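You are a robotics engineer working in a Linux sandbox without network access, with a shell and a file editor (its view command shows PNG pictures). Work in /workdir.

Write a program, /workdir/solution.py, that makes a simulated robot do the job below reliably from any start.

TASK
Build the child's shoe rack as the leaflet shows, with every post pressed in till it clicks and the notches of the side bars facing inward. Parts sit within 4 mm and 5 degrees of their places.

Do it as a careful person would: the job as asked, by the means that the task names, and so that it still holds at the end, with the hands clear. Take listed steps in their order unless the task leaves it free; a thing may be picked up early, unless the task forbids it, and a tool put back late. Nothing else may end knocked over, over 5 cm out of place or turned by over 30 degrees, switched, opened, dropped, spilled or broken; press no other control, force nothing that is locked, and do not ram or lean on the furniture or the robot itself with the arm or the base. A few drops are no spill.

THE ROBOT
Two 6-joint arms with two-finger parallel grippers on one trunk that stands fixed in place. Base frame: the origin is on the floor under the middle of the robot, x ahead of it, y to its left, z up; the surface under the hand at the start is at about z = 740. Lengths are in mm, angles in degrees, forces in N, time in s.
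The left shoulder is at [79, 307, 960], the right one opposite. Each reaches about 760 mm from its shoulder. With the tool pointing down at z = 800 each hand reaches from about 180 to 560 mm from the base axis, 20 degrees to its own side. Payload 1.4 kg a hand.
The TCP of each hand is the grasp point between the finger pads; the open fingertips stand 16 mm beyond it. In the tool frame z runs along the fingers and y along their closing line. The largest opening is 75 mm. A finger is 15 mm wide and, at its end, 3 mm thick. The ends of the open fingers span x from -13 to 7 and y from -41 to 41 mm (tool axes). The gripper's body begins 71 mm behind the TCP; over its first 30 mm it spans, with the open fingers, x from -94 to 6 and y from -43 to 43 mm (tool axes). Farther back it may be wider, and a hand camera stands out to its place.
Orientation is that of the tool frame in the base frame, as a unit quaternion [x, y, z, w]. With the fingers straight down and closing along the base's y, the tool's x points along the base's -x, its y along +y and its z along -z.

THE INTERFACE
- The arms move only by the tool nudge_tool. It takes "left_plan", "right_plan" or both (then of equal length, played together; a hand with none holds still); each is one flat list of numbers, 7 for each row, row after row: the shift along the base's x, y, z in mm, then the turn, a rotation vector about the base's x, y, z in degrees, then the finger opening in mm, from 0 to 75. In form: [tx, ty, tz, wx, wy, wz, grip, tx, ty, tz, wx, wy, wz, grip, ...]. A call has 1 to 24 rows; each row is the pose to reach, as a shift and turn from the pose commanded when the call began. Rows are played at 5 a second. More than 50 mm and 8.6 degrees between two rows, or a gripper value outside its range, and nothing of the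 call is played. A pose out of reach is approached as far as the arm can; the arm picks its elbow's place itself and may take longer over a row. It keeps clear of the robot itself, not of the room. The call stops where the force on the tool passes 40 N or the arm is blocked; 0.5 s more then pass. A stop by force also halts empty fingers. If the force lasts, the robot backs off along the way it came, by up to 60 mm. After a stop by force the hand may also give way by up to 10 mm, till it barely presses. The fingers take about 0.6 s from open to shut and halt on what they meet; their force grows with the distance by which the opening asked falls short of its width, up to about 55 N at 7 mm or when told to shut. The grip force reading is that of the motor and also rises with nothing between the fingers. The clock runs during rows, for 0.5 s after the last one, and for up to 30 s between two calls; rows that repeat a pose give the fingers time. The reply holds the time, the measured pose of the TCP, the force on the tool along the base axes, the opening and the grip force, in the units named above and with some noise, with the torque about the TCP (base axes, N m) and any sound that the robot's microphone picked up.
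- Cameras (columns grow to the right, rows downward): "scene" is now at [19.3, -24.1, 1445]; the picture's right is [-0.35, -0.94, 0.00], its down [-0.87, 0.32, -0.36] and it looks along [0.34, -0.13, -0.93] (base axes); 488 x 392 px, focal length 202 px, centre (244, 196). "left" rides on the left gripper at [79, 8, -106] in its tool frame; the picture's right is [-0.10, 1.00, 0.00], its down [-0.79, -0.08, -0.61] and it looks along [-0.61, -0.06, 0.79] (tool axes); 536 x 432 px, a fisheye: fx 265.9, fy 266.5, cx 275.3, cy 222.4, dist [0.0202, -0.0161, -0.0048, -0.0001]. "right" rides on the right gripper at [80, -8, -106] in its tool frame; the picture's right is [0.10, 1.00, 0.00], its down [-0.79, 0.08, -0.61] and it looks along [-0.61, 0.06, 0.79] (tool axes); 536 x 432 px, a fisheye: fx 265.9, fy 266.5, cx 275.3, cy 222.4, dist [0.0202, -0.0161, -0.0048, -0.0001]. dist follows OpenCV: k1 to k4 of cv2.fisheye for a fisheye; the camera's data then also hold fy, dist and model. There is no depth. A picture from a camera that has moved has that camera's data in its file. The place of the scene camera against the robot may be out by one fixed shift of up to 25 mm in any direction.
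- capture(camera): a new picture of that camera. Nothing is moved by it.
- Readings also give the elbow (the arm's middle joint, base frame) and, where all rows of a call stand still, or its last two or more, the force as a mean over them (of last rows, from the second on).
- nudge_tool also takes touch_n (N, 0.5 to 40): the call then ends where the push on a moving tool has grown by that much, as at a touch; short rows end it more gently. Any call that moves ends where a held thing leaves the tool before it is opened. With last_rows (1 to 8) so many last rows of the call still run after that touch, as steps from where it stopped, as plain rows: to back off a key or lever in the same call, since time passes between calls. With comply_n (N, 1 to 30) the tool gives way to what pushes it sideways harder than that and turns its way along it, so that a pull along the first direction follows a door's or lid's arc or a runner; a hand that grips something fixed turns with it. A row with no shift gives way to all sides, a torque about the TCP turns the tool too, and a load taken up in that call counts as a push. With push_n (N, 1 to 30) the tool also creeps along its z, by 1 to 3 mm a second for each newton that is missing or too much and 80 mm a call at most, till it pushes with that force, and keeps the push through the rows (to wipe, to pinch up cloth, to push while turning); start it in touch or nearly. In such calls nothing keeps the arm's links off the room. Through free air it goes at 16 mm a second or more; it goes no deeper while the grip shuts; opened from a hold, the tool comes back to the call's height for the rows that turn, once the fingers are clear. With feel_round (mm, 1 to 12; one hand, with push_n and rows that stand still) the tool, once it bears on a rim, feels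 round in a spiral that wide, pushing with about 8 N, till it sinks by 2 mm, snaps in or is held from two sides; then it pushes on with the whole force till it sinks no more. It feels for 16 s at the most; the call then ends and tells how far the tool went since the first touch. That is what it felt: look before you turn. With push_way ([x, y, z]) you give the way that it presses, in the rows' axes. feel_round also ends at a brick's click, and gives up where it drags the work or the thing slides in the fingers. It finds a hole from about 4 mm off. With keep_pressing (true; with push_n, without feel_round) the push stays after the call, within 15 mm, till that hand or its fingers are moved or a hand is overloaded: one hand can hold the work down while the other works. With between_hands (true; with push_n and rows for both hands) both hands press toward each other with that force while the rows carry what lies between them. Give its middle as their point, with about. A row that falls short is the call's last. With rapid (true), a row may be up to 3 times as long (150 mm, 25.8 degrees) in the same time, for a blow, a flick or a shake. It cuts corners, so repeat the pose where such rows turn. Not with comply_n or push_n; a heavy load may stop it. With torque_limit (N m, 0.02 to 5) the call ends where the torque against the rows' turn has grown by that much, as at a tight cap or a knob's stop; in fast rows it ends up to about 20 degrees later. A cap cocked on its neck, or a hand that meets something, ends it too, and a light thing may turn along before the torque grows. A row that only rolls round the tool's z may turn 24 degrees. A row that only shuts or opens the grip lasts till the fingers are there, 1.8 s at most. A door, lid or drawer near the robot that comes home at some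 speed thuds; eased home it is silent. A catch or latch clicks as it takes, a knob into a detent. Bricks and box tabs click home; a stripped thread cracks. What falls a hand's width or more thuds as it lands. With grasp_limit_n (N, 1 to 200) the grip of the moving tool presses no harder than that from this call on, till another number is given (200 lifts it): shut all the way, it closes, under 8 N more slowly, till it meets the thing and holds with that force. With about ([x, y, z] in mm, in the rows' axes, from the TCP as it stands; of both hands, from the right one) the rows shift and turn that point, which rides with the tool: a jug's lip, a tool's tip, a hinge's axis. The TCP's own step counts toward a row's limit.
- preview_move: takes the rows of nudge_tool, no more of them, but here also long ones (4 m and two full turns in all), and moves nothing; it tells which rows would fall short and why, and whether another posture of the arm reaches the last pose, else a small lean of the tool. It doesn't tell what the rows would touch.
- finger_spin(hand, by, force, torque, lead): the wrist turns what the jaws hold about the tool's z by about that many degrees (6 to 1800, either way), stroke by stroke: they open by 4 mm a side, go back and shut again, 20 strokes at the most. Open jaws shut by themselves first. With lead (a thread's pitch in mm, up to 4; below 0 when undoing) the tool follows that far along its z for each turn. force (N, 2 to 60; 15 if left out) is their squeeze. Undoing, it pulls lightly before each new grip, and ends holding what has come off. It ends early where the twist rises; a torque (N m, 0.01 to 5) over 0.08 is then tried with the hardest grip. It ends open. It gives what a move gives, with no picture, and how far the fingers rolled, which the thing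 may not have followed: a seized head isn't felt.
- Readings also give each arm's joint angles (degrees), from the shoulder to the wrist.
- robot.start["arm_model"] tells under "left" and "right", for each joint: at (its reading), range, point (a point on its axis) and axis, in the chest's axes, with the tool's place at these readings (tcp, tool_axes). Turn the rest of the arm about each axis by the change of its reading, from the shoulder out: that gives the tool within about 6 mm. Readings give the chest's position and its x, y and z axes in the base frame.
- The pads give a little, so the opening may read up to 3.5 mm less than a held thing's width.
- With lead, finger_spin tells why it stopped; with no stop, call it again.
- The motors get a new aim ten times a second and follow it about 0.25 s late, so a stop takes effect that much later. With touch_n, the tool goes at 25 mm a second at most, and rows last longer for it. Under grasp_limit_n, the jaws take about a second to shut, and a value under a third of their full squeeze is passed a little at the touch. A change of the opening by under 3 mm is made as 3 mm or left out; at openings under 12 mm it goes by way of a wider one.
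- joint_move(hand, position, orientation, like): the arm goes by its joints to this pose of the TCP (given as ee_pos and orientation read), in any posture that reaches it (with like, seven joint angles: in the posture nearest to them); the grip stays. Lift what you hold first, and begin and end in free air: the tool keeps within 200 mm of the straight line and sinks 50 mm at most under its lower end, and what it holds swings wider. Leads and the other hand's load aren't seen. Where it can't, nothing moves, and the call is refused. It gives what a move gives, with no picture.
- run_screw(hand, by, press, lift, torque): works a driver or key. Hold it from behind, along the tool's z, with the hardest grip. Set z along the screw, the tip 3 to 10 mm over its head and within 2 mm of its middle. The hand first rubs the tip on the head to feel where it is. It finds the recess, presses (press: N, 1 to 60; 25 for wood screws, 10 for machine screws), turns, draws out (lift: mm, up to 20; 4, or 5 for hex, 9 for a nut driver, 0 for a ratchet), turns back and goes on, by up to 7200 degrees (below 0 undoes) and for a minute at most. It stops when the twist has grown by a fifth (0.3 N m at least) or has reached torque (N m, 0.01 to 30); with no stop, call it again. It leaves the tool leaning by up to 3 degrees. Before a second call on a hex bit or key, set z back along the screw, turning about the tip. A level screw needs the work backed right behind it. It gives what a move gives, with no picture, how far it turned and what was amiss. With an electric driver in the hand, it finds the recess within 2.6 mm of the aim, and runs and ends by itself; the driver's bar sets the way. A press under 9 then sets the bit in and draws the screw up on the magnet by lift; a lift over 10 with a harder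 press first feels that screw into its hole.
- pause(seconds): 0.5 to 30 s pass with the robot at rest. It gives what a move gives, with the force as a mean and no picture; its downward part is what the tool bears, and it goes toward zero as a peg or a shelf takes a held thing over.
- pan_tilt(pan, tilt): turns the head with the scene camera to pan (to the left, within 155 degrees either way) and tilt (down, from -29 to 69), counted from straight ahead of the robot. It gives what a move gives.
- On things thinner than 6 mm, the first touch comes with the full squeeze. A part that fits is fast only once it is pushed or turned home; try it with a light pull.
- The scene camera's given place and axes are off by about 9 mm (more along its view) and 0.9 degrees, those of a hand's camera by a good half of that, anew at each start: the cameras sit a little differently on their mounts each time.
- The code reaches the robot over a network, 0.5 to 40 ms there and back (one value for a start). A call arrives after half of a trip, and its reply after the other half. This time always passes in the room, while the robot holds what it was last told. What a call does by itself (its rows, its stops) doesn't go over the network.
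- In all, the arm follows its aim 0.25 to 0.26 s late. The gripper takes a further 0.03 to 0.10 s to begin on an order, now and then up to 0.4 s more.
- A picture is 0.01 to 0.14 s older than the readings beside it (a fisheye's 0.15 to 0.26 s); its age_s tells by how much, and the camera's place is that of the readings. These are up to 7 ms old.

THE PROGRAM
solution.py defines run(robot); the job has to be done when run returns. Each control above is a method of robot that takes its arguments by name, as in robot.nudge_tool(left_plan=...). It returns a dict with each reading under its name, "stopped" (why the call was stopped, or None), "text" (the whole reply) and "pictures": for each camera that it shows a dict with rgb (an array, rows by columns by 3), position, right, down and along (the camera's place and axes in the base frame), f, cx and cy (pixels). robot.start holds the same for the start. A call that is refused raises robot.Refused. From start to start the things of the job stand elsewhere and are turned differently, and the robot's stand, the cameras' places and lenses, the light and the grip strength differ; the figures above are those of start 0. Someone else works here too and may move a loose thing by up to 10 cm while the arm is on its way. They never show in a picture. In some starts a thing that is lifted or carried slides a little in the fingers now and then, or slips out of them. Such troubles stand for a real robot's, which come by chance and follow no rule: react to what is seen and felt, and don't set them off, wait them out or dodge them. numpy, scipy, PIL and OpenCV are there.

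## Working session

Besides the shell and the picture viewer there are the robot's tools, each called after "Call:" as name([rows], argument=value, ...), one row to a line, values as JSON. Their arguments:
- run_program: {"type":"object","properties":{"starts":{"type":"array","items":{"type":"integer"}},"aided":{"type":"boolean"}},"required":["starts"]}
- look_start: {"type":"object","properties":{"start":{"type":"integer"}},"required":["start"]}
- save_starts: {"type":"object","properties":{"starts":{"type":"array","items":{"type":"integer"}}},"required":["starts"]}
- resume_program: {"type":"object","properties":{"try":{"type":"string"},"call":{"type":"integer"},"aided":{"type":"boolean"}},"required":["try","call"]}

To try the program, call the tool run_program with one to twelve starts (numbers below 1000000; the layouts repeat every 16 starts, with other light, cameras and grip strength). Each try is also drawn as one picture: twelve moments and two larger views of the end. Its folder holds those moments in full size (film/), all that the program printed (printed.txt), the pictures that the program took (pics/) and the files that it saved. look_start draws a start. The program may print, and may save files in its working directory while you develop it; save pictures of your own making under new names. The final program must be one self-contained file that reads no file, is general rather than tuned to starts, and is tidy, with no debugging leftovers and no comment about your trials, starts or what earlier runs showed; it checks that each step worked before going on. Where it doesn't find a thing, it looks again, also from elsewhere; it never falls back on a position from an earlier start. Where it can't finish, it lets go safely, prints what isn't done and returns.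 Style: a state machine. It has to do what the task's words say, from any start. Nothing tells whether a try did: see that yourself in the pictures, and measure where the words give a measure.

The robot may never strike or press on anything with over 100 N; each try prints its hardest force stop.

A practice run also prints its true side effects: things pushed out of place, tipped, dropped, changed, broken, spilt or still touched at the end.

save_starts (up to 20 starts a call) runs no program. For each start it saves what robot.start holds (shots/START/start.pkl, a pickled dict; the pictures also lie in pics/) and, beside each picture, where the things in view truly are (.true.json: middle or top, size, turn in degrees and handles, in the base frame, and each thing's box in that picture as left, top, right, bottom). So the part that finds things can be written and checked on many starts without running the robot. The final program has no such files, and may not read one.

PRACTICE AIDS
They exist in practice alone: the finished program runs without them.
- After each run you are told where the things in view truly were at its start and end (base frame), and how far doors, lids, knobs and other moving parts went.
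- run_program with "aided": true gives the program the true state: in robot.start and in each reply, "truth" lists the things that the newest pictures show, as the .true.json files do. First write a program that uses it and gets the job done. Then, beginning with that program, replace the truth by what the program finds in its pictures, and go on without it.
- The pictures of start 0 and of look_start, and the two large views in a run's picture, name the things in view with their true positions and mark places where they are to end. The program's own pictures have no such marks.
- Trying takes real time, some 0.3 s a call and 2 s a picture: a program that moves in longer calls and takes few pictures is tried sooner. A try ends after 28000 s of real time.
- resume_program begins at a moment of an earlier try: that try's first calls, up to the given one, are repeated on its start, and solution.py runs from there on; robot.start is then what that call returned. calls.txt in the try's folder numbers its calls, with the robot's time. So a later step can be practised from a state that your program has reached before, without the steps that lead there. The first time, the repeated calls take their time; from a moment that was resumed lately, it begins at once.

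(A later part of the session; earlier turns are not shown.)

```bash
cd /workdir && ./mk.sh && (python dev/fake.py 0 5 8 12 > /tmp/f1.txt 2>&1 & python dev/fake.py 1 6 10 7 > /tmp/f2.txt 2>&1; wait); cat /tmp/f1.txt /tmp/f2.txt; awk 'length>130' src/*.py | head
```

```text
upper far left post, pick: the fingers have not closed on the top bar as expected
left top bar, search: no top bar is to be found
Not done: left top bar, upper far rail, upper middle rail, upper near rail
L5 57s calls 307 pics 128 rows 3033 worst (2, 'set_down', 'lower far left post', 'left') Mpl7 sl Mpl13 sl Ppl0 fl0 Ppr1 fr0 Ppl0 fl0 Ppl7 hl fr0 Mpl1 fl0 Mpr2 fr0 Rpr1 lr Rpr1 lr Rpr2 lr v11 v11 v11 v11 v11 v11 Tpl9 sl Tpl11 Ppl1 fl1 Ppr5 fr0 Ppl1 fl0 Ppl5 fl1 Tpr3 fr0
The rack is built.
L8 55s calls 297 pics 99 rows 2630 worst (1, 'pick', 'upper middle rail', 'right') Mpl6 sl Tpl21 sl Ppl1 fl0 Ppl3 fl3 Ppl0 fl0 Ppl1 fl1 Mpl1 fl0 Mpr1 fr0 Rpr2 lr Rpr2 lr Rpr2 lr v11 v11 v11 v11 v11 v11 Tpl8 sl Ppl1 fl0 Ppl7 hl fr0 Ppl1 fl0 Ppl2 fl1 Tpl1 fl0 Tpr3 fr0 Rpr8 lr Rpr7 lr Rpr9 lr v11 v11 v11 v11 v11 v11
The rack is built.
L12 67s calls 300 pics 96 rows 2736 worst (-5, 'pick', 'right top bar', 'right') Mpl9 sl Ppl0 fl0 Ppl1 fl1 Ppl0 fl0 Ppl1 fl1 Mpl1 fl0 Mpl4 fl1 Rpr2 lr Rpr1 lr Rpr1 lr v11 v11 v11 v11 v11 v11 Tpl11 sl Tpl12 sl Ppl0 fl0 Ppl3 fl2 Ppl0 fl0 Ppl1 fl1 Tpl2 fl0 Tpr3 fr0 Rpr7 lr Rpr6 lr Rpr6 lr v11 v11 v11 v11 v11 v11
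MB 530
The rack is built.
L6 43s calls 278 pics 96 rows 2432 worst (-2, 'pick', 'upper far rail', 'right') Ppl1 fl1 Ppl7 fl6 Ppl0 fl0 Ppl1 fl1 Mpr1 fr0 Mpl2 fl0 Rpr5 lr Rpr5 lr Rpr3 lr v11 v11 v11 v11 v11 v11 Tpl9 sl Ppl2 fl1 Ppl10 hl fr2 Ppl1 fl0 Ppl2 fl1 Tpl1 fl0 Tpr3 fr1 Rpr11 lr Rpr10 lr Rpr10 lr v11 v11 v11 v11 v11 v11
The rack is built.
L10 62s calls 301 pics 98 rows 2714 worst (-2, 'pick', 'upper far left post', 'right') Mpl6 sl Ppl0 fl0 Ppr2 fr0 Ppl0 fl0 Ppl1 fl1 Mpr1 fr0 Mpr2 fr1 Rpr1 lr Rpr1 lr Rpr1 lr v11 v11 v11 v11 v11 v11 Tpl7 sl Tpr12 sr Ppl1 fl0 Ppl7 hl fr0 Ppl0 fl0 Ppl3 fl2 Tpl1 fl0 Tpr2 fr0 Rpr4 lr Rpr6 lr Rpr5 lr v11 v11 v11 v11 v11 v11
The rack is built.
L7 67s calls 311 pics 102 rows 2748 worst (1, 'pick', 'upper near rail', 'right') Mpl11 sl Mpl6 sl Ppl0 fl0 Ppl6 fl5 Ppl0 fl0 Ppl1 fl1 Mpr1 fr0 Mpl1 fl0 Rpr3 lr Rpr2 lr Rpr1 lr v11 v11 v11 v11 v11 v11 Tpl7 sl Tpl10 sl Ppl1 fl0 Ppl7 hl fr1 Ppl0 fl0 Ppl3 fl2 Tpl2 fl0 Tpr4 fr0 Rpr8 lr Rpr7 lr Rpr10 lr v11 v11 v11 v11 v11 v11
MB 519
```

```bash
cd /workdir && cat src/g_plan.py
```

```text
# ---------------------------------------------------------------- choosing grasps, relays and viewpoints

Grasp = collections.namedtuple("Grasp", "pose opening cost firm")
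Move = collections.namedtuple("Move", "cost action hand part place tool opening partner", defaults=[None])
HOVER = 55.0
SPINS = np.array([turn("z", angle) for angle in range(0, 360, 15)])


def pinch(point, azimuth, tilt, depth):
    """A hand that has the point on the middle line of its pads, this far beyond the TCP."""
    return tool(point, azimuth, tilt) @ at(6 - 0.4 * depth, 0, -depth)


def rod_grasps(opening, rows):
    return [Grasp(flip @ pinch([0, 0, along], 0, tilt, depth), opening, cost, True)
            for along, tilt, depth, cost in rows for flip in (np.eye(4), turn("y", 180))]


def bar_grasps(opening, rows):
    return [Grasp(turn("z", side) @ at(0, 0, 21) @ turn("y", roll) @ pinch([0, along, 0], 90, tilt, depth),
                  opening, cost, not roll)
            for along, tilt, roll, depth, cost in rows for side in (0, 180)]


BAR_GRASPS = bar_grasps(38, [
    (0, 0, 0, 4, 0.1), (0, 15, 0, 4, 0), (0, 30, 0, 4, 0.3), (0, 45, 0, 4, 1), (0, -15, 0, 4, 0.6),
    (-21, 0, 0, 4, 0.8), (-21, 30, 0, 4, 0.8), (21, 0, 0, 4, 0.8), (-46, 15, 0, 4, 2), (-46, 45, 0, 4, 3.5),
    *[(along, tilt, 0, 8, 1.2) for along in (-21, 0, 21) for tilt in (-20, -10, 0)], (33, -8, 0, 8, 2), (33, 8, 0, 8, 2),
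    *[(0, tilt, side * roll, 9, roll / 6) for tilt in (0, 20) for roll in (15, 26, 37) for side in (-1, 1)]])
BAR_GRASPS += bar_grasps(27, [(along, tilt, 0, 10, 3.5) for along in (-21, 0, 21) for tilt in (-15, 10)])
BAR_GRASPS += bar_grasps(44, [(along, tilt, roll, 10, 2) for roll in (-90, 90) for along, tilt in
                              ((-48, 45), (-48, 25), (-48, 0), (-21, 35), (0, 50), (21, 35), (21, -15), (48, -20))])
GRASPS = {
    POST: rod_grasps(36, [(42, 30, 0, 0), (42, 43, 0, 0.5), (42, 15, 0, 0.8), (42, 0, 0, 2), (42, -18, 0, 2.8),
                          (33, 62, 9, 3), (33, 90, 9, 5), (-33, 90, 9, 5), (33, -55, 9, 4)]),
    RAIL: rod_grasps(30, [(0, 90, 6, 0), (0, 70, 6, 0.5), (0, 110, 6, 0.5), (45, 90, 6, 1), (45, 70, 6, 1.3),
                          (-45, 90, 6, 1), (0, 90, 10.5, 1.5), (45, 80, 10.5, 2.5), (-45, 90, 10.5, 2.5)]),
    MIDDLE_BAR: BAR_GRASPS, TOP_BAR: BAR_GRASPS}


def moved_with(kind, old, new, T):
    """Pose T, moved as a part has moved from old to new; a rod's turn about itself or end for end doesn't count."""
    if kind.round:
        a, b = old[:3, 2], new[:3, 2]
        new = pose(aligned(a, np.sign(a @ b) * b)[:3, :3] @ old[:3, :3], new[:3, 3])
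    return new @ inv(old) @ T


def way_in(purpose, T):
    """The direction in which a hand comes to its pose."""
    if purpose == "meet":
        return T[..., :3, 2]
    across = T[..., :3, 1] * (purpose == "pick")
    return unit(across * across[..., 2:] - UP)


class Planner:
    """Rates hand poses by reach and clearance, and finds the cheapest chain of grasps that brings a part to its seat."""

    HAND_OVER = {POST: 3.0, RAIL: 3.0, MIDDLE_BAR: 8.0, TOP_BAR: 8.0}
    SET_DOWN, CHEAP, SQUEEZE = 4.0, 4.5, 8.0

    def __init__(self, belief, room, sight, start):
        self.belief, self.room, self.sight = belief, room, sight
        self.random, self.shunned, self.whim = np.random.default_rng(2), [], 0.0
        self.fields = {hand: View(hand, start["pictures"][hand]) for hand in HANDS}
        for hand, field in self.fields.items():
            field.cover_hand(MOUNTS[hand], WIDE)
            field.open = cv2.erode(field.open, np.ones((21, 21)))

    def shun(self, move, cost):
        """Hand poses like those of a move that has failed cost more from now on."""
        self.shunned += [(m.hand, m.tool, cost) for m in (move, move.partner) if m]

    def rate(self, hand, T, opening, purpose, part):
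        """The cost of each pose in an array: infinite if the hand can't come to it."""
        kin = self.belief.kin[hand]
        q = kin.inverse(np.array([shifted(T, -d * way_in(purpose, T)) for d in (0, 0.4 * HOVER, HOVER + 10)]))
        margin = kin.margin(q).min(0)
        cost = np.where(margin > 5, (np.maximum(22 - margin, 0) / 9) ** 2, np.inf)
        if purpose != "meet":
            cost[T[:, 2, 2] > -0.25] = np.inf
        i = np.flatnonzero(np.isfinite(cost))
        if len(i):
            gaps = self.room.clearance(hand, q[:, i], opening, ignore=[part], alone=True)
            gap = np.minimum(gaps.min(0), gaps[-1] - 6)
            cost[i] += np.where(gap > -self.SQUEEZE, (np.maximum(12 - gap, 0) / 6) ** 2 + (gap < 0) * (15 - 3 * gap), np.inf)
            cost[i] += (np.maximum(22 - gaps[-1], 0) / 9) ** 2
            lever = kin.jacobian(q[0, i], T[i, :3, 3])[:, 2]
            give = np.sum(lever ** 2 / Arm.STIFFNESS, 1)
            cost[i] += (give / 5.5) ** 3 * (1 if purpose == "press" else 0.3) + 0.3 * (q[0, i, 5] / 1.5) ** 2
            if purpose == "press":
                leeway = self.room.leeway(hand, q[0, i] - 24 * lever / Arm.STIFFNESS, opening)
                cost[i] += np.interp(leeway, [-60, -10, 0, 12], [30, 12, 3, 0])
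            if part.kind.round:
                cost[i] += (1 if purpose == "meet" else 12) * T[i, 2, 1] ** 2
        for _, failed, penalty in (entry for entry in self.shunned if entry[0] == hand):
            cost += penalty * np.exp(-np.sum(((T - failed)[:, :3] / [0.5, 0.5, 0.5, 50]) ** 2, (1, 2)))
        return cost + self.whim * self.random.random(len(cost))

    def options(self, hand, part, grasps, places, purpose, used=True):
        """For each place of a part and each grasp: the cost and pose of the hand, a rod being turned as suits best."""
        spins = SPINS if part.kind.round else SPINS[:1]
        T = np.array(places)[:, None, None] @ spins @ np.array([g.pose for g in grasps])[:, None]
        cost, openings = np.full(T.shape[:3], np.inf), np.array([g.opening for g in grasps])
        for opening in set(openings):
            some = (openings == opening) & used
            cost[:, some] = self.rate(hand, T[:, some].reshape(-1, 4, 4), opening, purpose, part).reshape(cost[:, some].shape)
        return cost.min(2), np.take_along_axis(T, cost.argmin(2)[:, :, None, None, None], 2)[:, :, 0]

    def stations(self, kind):
        """Poses in the air at which a part may go from hand to hand."""
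        level = aligned(kind.axis, np.array([0, 1.0, 0])) @ at(*-kind.shape.ball[:3])
        if kind.round:
            return [at(x, 0, z) @ turn("z", yaw + end) @ level
                    for x, z in ((300, 1080), (380, 1060), (350, 1150)) for yaw in (0, -25, 25) for end in (0, 180)]
        random = np.random.default_rng(round(10 * self.whim))
        draws = random.uniform([290, -50, 1060, 0, -1, 0], [420, 50, 1170, 360, 1, 360], (400, 6))
        return [at(x, y, z) @ turn("z", yaw) @ turn("x", np.arcsin(rise) / DEG) @ turn("y", roll) @ level
                for x, y, z, yaw, rise, roll in draws]

    def spots(self, part):
        """Poses for a bar on the table, with free room round them; rods would roll away."""
        if part.kind.round:
            return []
        low, high = self.room.low + 20, self.room.high - 20
        steps = np.arange(2500)[:, None] * [0.81917, 0.67104, 0.5497] + self.whim
        places = np.r_[low, 0] + steps % 1 * np.r_[high - low, 360]
        places = np.array([at(x, y, TABLE) @ turn("z", angle) @ part.kind.rests[0] for x, y, angle in places])
        balls = moved_balls(places, part.kind.balls)
        inside = np.all((balls[..., :2] > low) & (balls[..., :2] < high), (1, 2))
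        return places[inside][self.room.distances(balls[inside] + [0, 0, 14, 0], [part]).min((0, 2)) > 13][:300]

    @staticmethod
    def apart(kind, grasps):
        """For each two grasps: nothing if both hands fit on the part at once, else infinity."""
        hands = np.array([moved_balls(g.pose, hand_balls(g.opening + 10)[0]) for g in grasps])
        if kind.round:
            hands[..., 0], hands[..., 1] = norm(hands[..., :2]), 0
        return np.array([np.where(ball_gaps(hands, balls) > 14, 0, np.inf) for balls in hands])

    def relays(self, part, grasps, value, wanted, spots, stations):
        """Lowers the value of each grasp where a spot on the table, or the other hand at a station, helps.

        Returns the first moves of these ways, and the cost of going on from each spot.
        Without stations, only the handy grasps and the wanted ones are followed up.
        """
        moves, onward, price = {}, np.zeros(0), np.array([g.cost for g in grasps])
        apart = self.apart(part.kind, grasps) if len(stations) else None
        used = {hand: wanted[hand] | (price < 1) | bool(len(stations)) for hand in HANDS}
        air, table = ({hand: self.options(hand, part, grasps, places, purpose, used[hand]) for hand in HANDS if len(places)}
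                      for places, purpose in ((stations, "meet"), (spots, "pick")))
        for _, hand in itertools.product(range(3), HANDS):
            other = OTHER[hand]
            if table:
                onward = np.min([(table[h][0] + price + value[h]).min(1) for h in HANDS], 0)
                total = table[hand][0] + onward[:, None] + self.SET_DOWN
                for g in np.flatnonzero(total.min(0) < value[hand]):
                    s = total[:, g].argmin()
                    value[hand][g] = total[s, g]
                    moves[hand, g] = Move(total[s, g], "set_down", hand, part, spots[s], table[hand][1][s, g], grasps[g].opening)
            for g in range(len(grasps)) if air else ():
                total = air[hand][0][:, g, None] + apart[g] + air[other][0] + price + value[other] + self.HAND_OVER[part.kind]
                s, k = np.unravel_index(total.argmin(), total.shape)
                if total[s, k] < value[hand][g]:
                    T, value[hand][g] = air[hand][1][s, g], total[s, k]
                    place = T @ inv(grasps[g].pose)
                    partner = Move(0, "meet", other, part, place, air[other][1][s, k], grasps[k].opening + 10)
                    moves[hand, g] = Move(total[s, k], "hand_over", hand, part, place, T, grasps[g].opening + 10, partner)
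        return moves, onward

    def helps(self, part):
        """Ever more help for a part, each with the cost above which it is worth weighing: spots, and stations."""
        spots = self.spots(part)
        if len(spots):
            yield self.CHEAP, spots, ()
        yield 12 if len(spots) else self.CHEAP, spots, self.stations(part.kind)

    def seatings(self, part, grasps, seat):
        """For each hand and grasp, the cost of bringing the part home; and the moves that do it."""
        place, value, moves = self.belief.shelf.pose @ seat.pose, {}, {}
        places = [place, place @ turn("y", 180)][:1 + part.kind.round]
        for hand in HANDS:
            cost, T = self.options(hand, part, grasps, places, "press" if part.kind is POST else "fit")
            value[hand] = cost.min(0) + [0 if g.firm else np.inf for g in grasps]
            for g, end in enumerate(cost.argmin(0)):
                moves[hand, g] = Move(value[hand][g], "fit", hand, part, place, T[end, g], grasps[g].opening)
        return value, moves

    def pick(self, parts, seats, surcharges=None):
        """Shares the parts out among the seats: pairs of a seat and the move that takes up its part, the cheapest first."""
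        grasps = GRASPS[parts[0].kind]
        price = np.array([g.cost for g in grasps])
        picks = {hand: [self.options(hand, part, grasps, [part.pose], "pick") for part in parts] for hand in HANDS}
        costs = np.array([[cost[0] + price for cost, _ in picks[hand]] for hand in HANDS])
        costs += 0 if surcharges is None else surcharges[:, None]
        wanted = dict(zip(HANDS, np.isfinite(costs).any(1)))
        values = [self.seatings(parts[0], grasps, seat)[0] for seat in seats]

        def share_out():
            totals = np.array([[costs[h] + value[hand] for h, hand in enumerate(HANDS)] for value in values])
            for s, p in zip(*linear_sum_assignment(totals.min((1, 3)).clip(max=100))):
                h, g = np.unravel_index(totals[s, :, p].argmin(), totals[s, :, p].shape)
                T = picks[HANDS[h]][p][1][0, g]
                yield seats[s], Move(totals[s, h, p, g], "pick", HANDS[h], parts[p], parts[p].pose, T, grasps[g].opening)
        plans = list(share_out())
        for worth, *places in self.helps(parts[0]):
            if max(move.cost for _, move in plans) > worth:
                for value in values:
                    self.relays(parts[0], grasps, value, wanted, *places)
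                plans = list(share_out())
        return sorted(plans, key=lambda plan: plan[1].cost)

    def carry(self, part, seat):
        """The best next move for a held part."""
        grasps = [self.present_grasp(part)] + GRASPS[part.kind]
        value, moves = self.seatings(part, grasps, seat)
        wanted = {hand: np.arange(len(grasps)) < (hand == part.hand) for hand in HANDS}
        for worth, *places in self.helps(part):
            if value[part.hand][0] > worth:
                moves.update(self.relays(part, grasps, value, wanted, *places)[0])
        return moves[part.hand, 0]

    @staticmethod
    def present_grasp(part):
        return Grasp(inv(part.pose), 46 if part.kind in BARS else GRASPS[part.kind][0].opening, np.inf, True)

    def holds(self, part, purpose):
        """Each grasp of a part where it is, for each hand, with the move that takes it."""
        grasps = GRASPS[part.kind]
        for hand in HANDS:
            cost, T = self.options(hand, part, grasps, [part.pose], purpose)
            for g, grasp in enumerate(grasps):
                yield grasp, Move(cost[0, g] + grasp.cost, purpose, hand, part, part.pose, T[0, g], grasp.opening)

    def easiest(self, part, purpose):
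        return min((move for _, move in self.holds(part, purpose)), key=lambda move: move.cost)

    def standing_aside(self, posts, bars):
        """For each loose post, a surcharge unless it is among those that most keep a hand from one of the bars."""
        gaps = np.full(len(posts), 20.0)
        for bar in bars:
            with self.room.foreseen((), (POST,)):
                move = self.easiest(bar, "pick")
            if self.easiest(bar, "pick").cost > move.cost + 3:
                q = self.belief.kin[move.hand].inverse(np.array([shifted(move.tool, rise * UP) for rise in (0, 25, HOVER)]))
                body = self.room.body(move.hand, q, move.opening).reshape(-1, 4)
                gaps = np.minimum(gaps, [ball_gaps(moved_balls(post.pose, POST.balls), body) for post in posts])
        return np.minimum((gaps - gaps.min()) / 2, 10)

    def stow(self, bar, seat, future):
        """The next move toward standing a bar where it is easy to bring to its seat in the future.

        By then the table will have more room, so no grasp counts as a dead end.
        """
        grasps, moves = GRASPS[bar.kind], [Move(np.inf, "set_down", bar.hand, bar, None, None, 0)]
        with self.room.foreseen(future[0], ()):
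            spots = self.spots(bar)
        with self.room.foreseen(*future):
            value = {hand: cost.clip(max=12) for hand, cost in self.seatings(bar, grasps, seat)[0].items()}
            onward = self.relays(bar, grasps, value, dict.fromkeys(HANDS, False), spots, ())[1]
        if bar.hand:
            holds = [(self.present_grasp(bar), moves[0]._replace(cost=0))]
        else:
            holds = sorted(self.holds(bar, "pick"), key=lambda hold: hold[1].cost)[:12]
        for grasp, move in holds if len(spots) else ():
            cost, T = self.options(move.hand, bar, [grasp], spots, "pick")
            total = move.cost + self.SET_DOWN + cost[:, 0] + onward
            s = total.argmin()
            move = move._replace(place=spots[s], tool=T[s, 0], opening=grasp.opening) if bar.hand else move
            moves.append(move._replace(cost=total[s]))
        return min(moves, key=lambda move: move.cost)

    def lookout(self, hand, points, distance, across=None, unlike=(), avoid=None, part=None):
        """A pose from which the hand's camera has the points in plain view, if possible along a given line.

        It keeps off grazing views, which glare; and near the points, the outline of a given part is to stand out.
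        """
        belief, kin, count, centre = self.belief, self.belief.kin[hand], 4000, points.mean(0)
        draws = self.random.uniform([-150, -15, -0.7, -0.8, 0.75], [150, 65, 0.7, 0.2, 1.5], (count, 5))
        azimuth, tilt, right, down, far = draws.T
        T = np.tile(np.eye(4), (count, 1, 1))
        T[:, :3, :3] = Rotation.from_euler("ZY", np.c_[azimuth, 180 - tilt], degrees=True).as_matrix()
        seen_at = apply(MOUNTS[hand], unit(np.c_[right, down, np.ones(count)]) * distance * far[:, None])
        T[:, :3, 3] = centre - (T[:, :3, :3] @ seen_at[..., None])[..., 0]
        T[0] = belief.tool(hand)
        q, cameras = kin.inverse(T), T @ MOUNTS[hand]
        P, rays = apply(np.linalg.inv(cameras), points), centre - cameras[:, :3, 3]
        shown = self.fields[hand].shows(P)
        score = -1.5 * np.abs(np.log(norm(rays) / distance)) + 0.8 * unit(P)[..., 2].min(1)
        score += 2 * np.abs(unit(rays) @ across) if across is not None else -unit(rays)[:, 2]
        score -= (np.maximum(unit(rays)[:, 2] + 0.35, 0) / 0.22) ** 2
        score -= sum(1.5 * np.exp(-norm(cameras[:, :3, 3] - eye) / 90) for eye in unlike)
        score -= 0.15 * np.nan_to_num(norm(q - belief.angles(hand))) + 1e3 * (kin.margin(q) < 10)
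        score -= np.nan_to_num(np.maximum(q[:, 4] / DEG - 125, 0) / 20) ** 2
        order = np.argsort(-score - 4 * shown.mean(1))[:500]
        order = order[score[order] > -100]
        if len(order) and avoid is not None:
            order = order[ball_gaps(self.room.body(hand, q[order], WIDE), avoid) > 55]
        order = order[self.room.clearance(hand, q[order], WIDE) > 25][:30] if len(order) else order
        for i in order:
            surroundings = self.sight.surroundings(hand, [part], cameras[i])
            shown[i] &= self.sight.unhidden(P[i] * 0.95, P[i] * 0.95, None, *surroundings)
            if part:
                X = belief.where(part)
                outline = self.sight.outline(self.fields[hand], part.kind, inv(cameras[i]) @ X, surroundings)[0]
                outline = outline[norm(apply(X, outline)[:, None] - points).min(1) < 40]
                ends = part.kind.round * np.sum(np.abs(outline[:, 2]) >= part.kind.length / 2)
                score[i] += 3 * np.tanh(len(outline) / 25) + 2 * np.tanh(ends / 3)
        return T[order[np.argmax(score[order] + 4 * shown[order].mean(1))]] if len(order) else None
```

```bash
cd /workdir && sed -i 's/elif s.w\[h\]>28:/elif s.w[h]>26.5:/' dev/fake.py && cat src/c_belief.py
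```

```text
# ---------------------------------------------------------------- what is believed about the arms and the things

class Thing:
    """One thing of the kit. Its pose is None while it is not found, and counts from the tool while it is held."""

    def __init__(self, kind, slot):
        self.kind, self.slot = kind, slot
        self.pose = self.hand = self.base = None
        self.built = False
        self.side = 0.0
        self.seen = self.misses = self.searches = 0
        self.last_seen = np.array([400.0, 300.0])


class Belief:
    """A Kalman filter over the errors of both arms' joints, the cameras' mounts and the poses of the things.

    A joint truly stands at its reading plus an offset, its play, its sag under the arm's weight and a slow drift.
    """

    PLAY = np.array([0.22, 0.16, 0.1, 0.08, 0.12, 0.1]) * DEG
    SAG = np.array([0, 0.1, 0.1, 0.5, 0.5, 0]) * DEG
    USUAL_TORQUE = np.array([0, 7, 5.5, 0.5, 0, 0])
    DRIFT = np.array([0.12, 0.12, 0.15, 0.15, 0.15, 0.15]) * DEG

    def __init__(self, start):
        self.kin = {hand: Kinematics(start, hand) for hand in HANDS}
        self.joints = {"left": slice(0, 24), "right": slice(24, 48)}
        self.lenses = {"left": slice(48, 54), "right": slice(54, 60), "scene": slice(60, 66)}
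        self.things = [Thing(kind, slice(66 + 6 * i, 72 + 6 * i)) for i, kind in enumerate(KIT)]
        self.shelf = self.things[0]
        self.size = self.things[-1].slot.stop
        self.P = np.zeros((self.size, self.size))
        self.errors = {hand: np.r_[np.zeros(6), self.PLAY, self.SAG, np.zeros(6)] for hand in HANDS}
        self.mounts = dict(MOUNTS, scene=np.eye(4))
        self.q, self.lean, self.opening = {}, {}, {}
        for hand in HANDS:
            deviations = np.r_[np.full(6, 1.8 * DEG), np.full(6, 0.06 * DEG), 0.7 * self.SAG, self.DRIFT]
            self.P[self.joints[hand], self.joints[hand]] = np.diag(deviations ** 2)
            self.P[self.lenses[hand], self.lenses[hand]] = spread([2.5, 2.5, 7], 0.35)

    def of(self, *kinds):
        return [t for t in self.things if t.kind in kinds]

    def known(self):
        return [t for t in self.things if t.pose is not None]

    def held(self, hand):
        return next((t for t in self.things if t.hand == hand), None)

    def group(self, thing):
        """The thing and all that stands in it."""
        return [thing] + [t for t in self.known() if t.base is thing]

    # The arms.

    def moved(self, hand, q, lean, opening):
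        """Takes new joint readings, and the side (-1 to 1) toward which each joint was last driven."""
        if hand in self.q:
            keep = np.exp(-norm(q - self.q[hand]) / (60 * DEG))
            drift = np.arange(self.size)[self.joints[hand]][18:]
            self.errors[hand][18:] *= keep
            self.P[drift] *= keep
            self.P[:, drift] *= keep
            self.P[drift, drift] += (1.02 - keep ** 2) * self.DRIFT ** 2 + (0.04 * DEG * (lean - self.lean[hand])) ** 2
        self.q[hand], self.lean[hand], self.opening[hand] = q, lean, opening

    def jolt(self, hand, size=1.0):
        """The arm is bent by a touch, or springs back from one."""
        drift = np.arange(self.size)[self.joints[hand]][18:]
        self.P[drift, drift] += (size * self.DRIFT) ** 2

    def distrust(self, hand):
        offsets = np.arange(self.size)[self.joints[hand]][:6]
        self.P[offsets, offsets] += (0.8 * DEG) ** 2

    def head_at(self, T):
        slot = self.lenses["scene"]
        self.mounts["scene"], self.P[slot], self.P[:, slot] = T, 0, 0
        self.P[slot, slot] = spread(16, 0.7)

    def error_terms(self, hand, q, lean):
        sag = self.kin[hand].weight_torque(q) - self.USUAL_TORQUE
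        return np.hstack([np.eye(6), np.diag(-lean), np.diag(sag), np.eye(6)])

    def joint_error(self, hand, q, lean):
        return self.error_terms(hand, q, lean) @ self.errors[hand]

    def angles(self, hand):
        return self.q[hand] + self.joint_error(hand, self.q[hand], self.lean[hand])

    def tool(self, hand):
        return self.kin[hand].forward(self.angles(hand))

    def arm(self, hand):
        return arm_balls(self.kin[hand], self.angles(hand), self.opening[hand])[0]

    # Poses, and how they move (as twists in the base frame) with the filter's state.

    def camera(self, name):
        return self.tool(name) @ self.mounts[name] if name in HANDS else self.mounts[name]

    def where(self, thing):
        return self.tool(thing.hand) @ thing.pose if thing.hand else thing.pose

    def hand_moves(self, hand):
        moves = np.zeros((6, self.size))
        if hand in HANDS:
            terms = self.error_terms(hand, self.q[hand], self.lean[hand])
            moves[:, self.joints[hand]] = self.kin[hand].jacobian(self.angles(hand), np.zeros(3)) @ terms
        return moves

    def camera_moves(self, name):
        moves = self.hand_moves(name)
        moves[:, self.lenses[name]] = adjoint(self.camera(name))
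        return moves

    def thing_moves(self, thing):
        moves = self.hand_moves(thing.hand)
        moves[:, thing.slot] = adjoint(self.where(thing))
        return moves

    def doubt(self, thing, moves):
        """Covariance of the thing's pose, in its own axes, against something that moves as given."""
        A = adjoint(inv(self.where(thing))) @ (self.thing_moves(thing) - moves)
        return A @ self.P @ A.T

    # Measurements.

    def observe(self, residual, information, slope):
        """Weighs in a cost r' H r / 2 + slope' r; residual() gives the twist r and its derivative by the state."""
        total = np.zeros(self.size)
        for _ in range(3):
            r, A = residual()
            PA = self.P @ A.T
            gain = PA @ np.linalg.inv(np.eye(6) + information @ A @ PA)
            step = -gain @ (information @ (r - A @ total) + slope) - total
            total += step
            for hand in HANDS:
                self.errors[hand] += step[self.joints[hand]]
            for name, slot in self.lenses.items():
                self.mounts[name] = self.mounts[name] @ twist(step[slot])
            for thing in self.known():
                thing.pose = thing.pose @ twist(step[thing.slot])
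            if np.abs(A @ step)[:3].max() < 1.5 and np.abs(A @ step)[3:].max() < 0.5 * DEG:
                break
        self.P -= gain @ information @ PA.T
        self.P = (self.P + self.P.T) / 2

    def observe_thing(self, name, thing, fit):
        def residual():
            T = self.where(thing)
            moves = self.thing_moves(thing) - self.camera_moves(name)
            return local(self.camera(name) @ fit.pose, T), adjoint(inv(T)) @ moves
        self.observe(residual, fit.information, fit.slope)

    def observe_mount(self, hand, mount, information, slope):
        self.observe(lambda: (local(mount, self.mounts[hand]), np.eye(self.size)[self.lenses[hand]]), information, slope)

    # Things that are moved.

    def derive(self, thing, A, noise):
        """From now on the thing's error is A times the state, plus noise."""
        rows = A @ self.P
        self.P[thing.slot], self.P[:, thing.slot] = rows, rows.T
        self.P[thing.slot, thing.slot] = rows @ A.T + noise

    def put(self, thing, T, noise, base=None):
        """Sets a thing, with all that stands in it, down at T: by itself or fixed to a base."""
        riders = [(rider, inv(thing.pose) @ rider.pose) for rider in self.group(thing)[1:]]
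        thing.pose, thing.hand, thing.base, thing.misses = T, None, base, 0
        moves = self.thing_moves(base) if base else np.zeros((6, self.size))
        self.derive(thing, adjoint(inv(T)) @ moves, noise)
        for rider, seat in riders:
            self.put(rider, T @ seat, SEATED, thing)

    def loosen(self, thing, frame, covariance):
        """The thing, with all that stands in it, may have moved by a twist in the axes of the frame."""
        A = np.zeros((self.size, 6))
        for member in self.group(thing):
            A[member.slot] = adjoint(inv(self.where(member)) @ frame)
        self.P += A @ covariance @ A.T

    def unsettle(self, thing, size=1.0):
        """Allows for a thing having slid: between the jaws if it is held, else on what it stands on."""
        if thing.hand:
            frame, doubt = self.tool(thing.hand), spread([3, 0.2, 3], [0.3, 3, 0.3])
            doubt += carried(spread([0, 0, 4], 0), np.eye(4), frame)
        else:
            frame, doubt = at(*thing.pose[:3, 3]), spread([2, 2, 0.02], [0.01, 0.01, 150 / thing.kind.length])
        self.loosen(thing, frame, doubt * size ** 2)

    def hand_to(self, thing, hand):
        """The thing stays where it is, and rides with the hand (or, for None, with nothing) from now on."""
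        T = self.where(thing)
        self.derive(thing, adjoint(inv(T)) @ (self.thing_moves(thing) - self.hand_moves(hand)), 0)
        thing.pose, thing.hand, thing.base = inv(self.tool(hand)) @ T if hand else T, hand, None

    def clamp(self, thing):
        """The jaws have centred the held thing and laid it against their faces."""
        R, y = thing.pose[:3, :3], np.array([0, 1.0, 0])
        if thing.kind.round:
            T = aligned(R[:, 2], unit(R[:, 2] * [1, 0, 1])) @ thing.pose
        else:
            face = R[:, 0] if abs(R[1, 0]) > abs(R[1, 2]) else R[:, 2]
            T = aligned(face, np.sign(face[1]) * y) @ thing.pose
        thing.pose = shifted(T, -y * apply(T, thing.kind.shape.ball[:3])[1])
        A = adjoint(thing.pose)
        free = np.linalg.solve(A, np.diag([1, 0, 1, 0, 1, 0]) @ A)
        noise = carried(spread([1, 0.25, 1], [0.3, 1.5, 0.3]), np.eye(4), thing.pose)
        self.derive(thing, free @ np.eye(self.size)[thing.slot], noise)

    def turn_round(self, thing):
        """A bar's notches are on its other side."""
        thing.pose = thing.pose @ turn("z", 180)
        self.derive(thing, adjoint(turn("z", 180)) @ np.eye(self.size)[thing.slot], 0)

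    def lose(self, thing):
        thing.last_seen, thing.searches = self.where(thing)[:2, 3], 0
        thing.pose = thing.hand = thing.base = None
        thing.built, thing.side, thing.misses = False, 0.0, 0
```

```bash
cd /workdir && grep -n "def carried" -A8 src/a_geometry.py; grep -n "def spread" -A6 src/a_geometry.py; grep -n "STORES\b" -A4 src/b_shapes.py | head -30; grep -n "SEATED" src/*.py | head
```

```text
112:def carried(covariance, frame, T):
113-    """The covariance of a twist in the axes of the frame, as that of pose T in its own axes."""
114-    A = adjoint(inv(T) @ frame)
115-    return A @ covariance @ A.T
116-
117-
118-def local(A, B):
119-    """The twist, in the axes of A, that leads to B."""
120-    return between(np.eye(4), inv(A) @ B)
107:def spread(shift, degrees):
108-    """Covariance of a twist from its standard deviations along and about the three axes."""
109-    return np.diag(np.r_[np.broadcast_to(shift, 3), np.broadcast_to(degrees, 3) * DEG] ** 2)
110-
111-
112-def carried(covariance, frame, T):
113-    """The covariance of a twist in the axes of the frame, as that of pose T in its own axes."""
192:STORES = {BLOCK: (POST, [at(x, y, POST_MIDDLE) for x in (-25, 25) for y in (-75, -25, 25, 75)], spread([0.4, 0.4, 0.3], 0.6)),
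193-          HOLDER: (RAIL, [at(0, y, 18) @ turn("y", 90) for y in GROOVES], spread([0.2, 0.5, 0.5], 0.1))}
194-
195-
196-# ---------------------------------------------------------------- the robot's own shape
src/b_shapes.py:191:SEATED = spread(0.3, 0.3)
src/c_belief.py:175:            self.put(rider, T @ seat, SEATED, thing)
src/h_job.py:609:        belief.put(part, belief.shelf.pose @ seat.pose, SEATED, belief.shelf)
src/h_job.py:655:        belief.put(bar, belief.shelf.pose @ seat.pose, SEATED, belief.shelf)
```

```bash
cd /workdir && cat > dev/x.py <<'E'
from ed import sub
sub('src/h_job.py', """        belief.put(part, move.place, spread([2, 2, 0.2], [0.2, 0.2, 2]), belief.shelf)
""", """        noise = carried(spread([2, 2, 0.2], [0.2, 0.2, 2]), at(*move.place[:3, 3]), move.place)
        belief.put(part, move.place, noise, belief.shelf)
""")
E
(cd dev && python x.py) && cat > dev/slide.py <<'E'
# practice only: spoils the belief about a held rail, to exercise the recovery
SPOIL = {'lower middle rail': 'odd', 'upper middle rail': 'z'}
_pick = Job.pick
def pick(s):
    r = _pick(s); part = s.move.part
    if part.kind is RAIL and s.seat.name in SPOIL:
        how = SPOIL.pop(s.seat.name); odd = int(s.robot.start['left_ee_pos'][0] * 10) % 2
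        if how == 'z' or odd:
            a = part.pose[:3, 2]; d = UP - a * (a @ UP)
            part.pose = shifted(part.pose, -13 * unit(d)); log('SPOIL z')
    return r
Job.pick = pick
E
./mk.sh && (python dev/fake.py 0 5 3 > /tmp/f1.txt 2>&1 & python dev/fake.py 2 8 1 > /tmp/f2.txt 2>&1; wait); cut -c1-200 /tmp/f1.txt /tmp/f2.txt; ./mk.sh "" dev/slide.py; tail -15 solution.py
```

```text
The rack is built.
L5 67s calls 312 pics 101 rows 2857 worst (1, 'pick', 'upper near rail', 'right') Mpl7 sl Mpl13 sl Ppl0 fl0 Ppr1 fr0 Ppl0 fl0 Ppl7 hl fr0 Mpl1 fl0 Mpr2 fr0 Rpr1 lr Rpr1 lr Rpr2 lr v11 v11 v11 v11 v11 
The rack is built.
L3 56s calls 285 pics 97 rows 2608 worst (-3, 'pick', 'upper middle rail', 'right') Ppl1 fl1 Ppr6 fr1 Ppl0 fl0 Ppl3 fl2 Mpr3 fr0 Mpl3 fl0 Rpr2 lr Rpr2 lr Rpr2 lr v11 v11 v11 v11 v11 v11 Ppl2 fl2 Ppl7 
MB 512
The rack is built.
L8 64s calls 297 pics 97 rows 2660 worst (0, 'pick', 'upper middle rail', 'right') Tpl17 sl Ppl1 fl0 Ppl3 fl3 Ppl0 fl0 Ppl1 fl1 Mpl1 fl0 Mpl4 fl0 Rpr2 lr Rpr2 lr Rpr2 lr v11 v11 v11 v11 v11 v11 Tpl8 s
The rack is built.
L1 44s calls 287 pics 94 rows 2512 worst (-1, 'set_down', 'lower far left post', 'left') Mpl6 sl Ppl0 fl0 Ppl1 fl1 Ppl0 fl0 Ppl1 fl0 Mpl1 fl0 Mpr1 fr0 Rpr3 lr Rpr3 lr Rpr2 lr v11 v11 v11 v11 v11 v11 T
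MB 555
    print('calls', robot.n, 'real', round(time.time() - t0), {k: round(v) for k, v in TIMES.items()})


# practice only: spoils the belief about a held rail, to exercise the recovery
SPOIL = {'lower middle rail': 'odd', 'upper middle rail': 'z'}
_pick = Job.pick
def pick(s):
    r = _pick(s); part = s.move.part
    if part.kind is RAIL and s.seat.name in SPOIL:
        how = SPOIL.pop(s.seat.name); odd = int(s.robot.start['left_ee_pos'][0] * 10) % 2
        if how == 'z' or odd:
            a = part.pose[:3, 2]; d = UP - a * (a @ UP)
            part.pose = shifted(part.pose, -13 * unit(d)); log('SPOIL z')
    return r
Job.pick = pick
```

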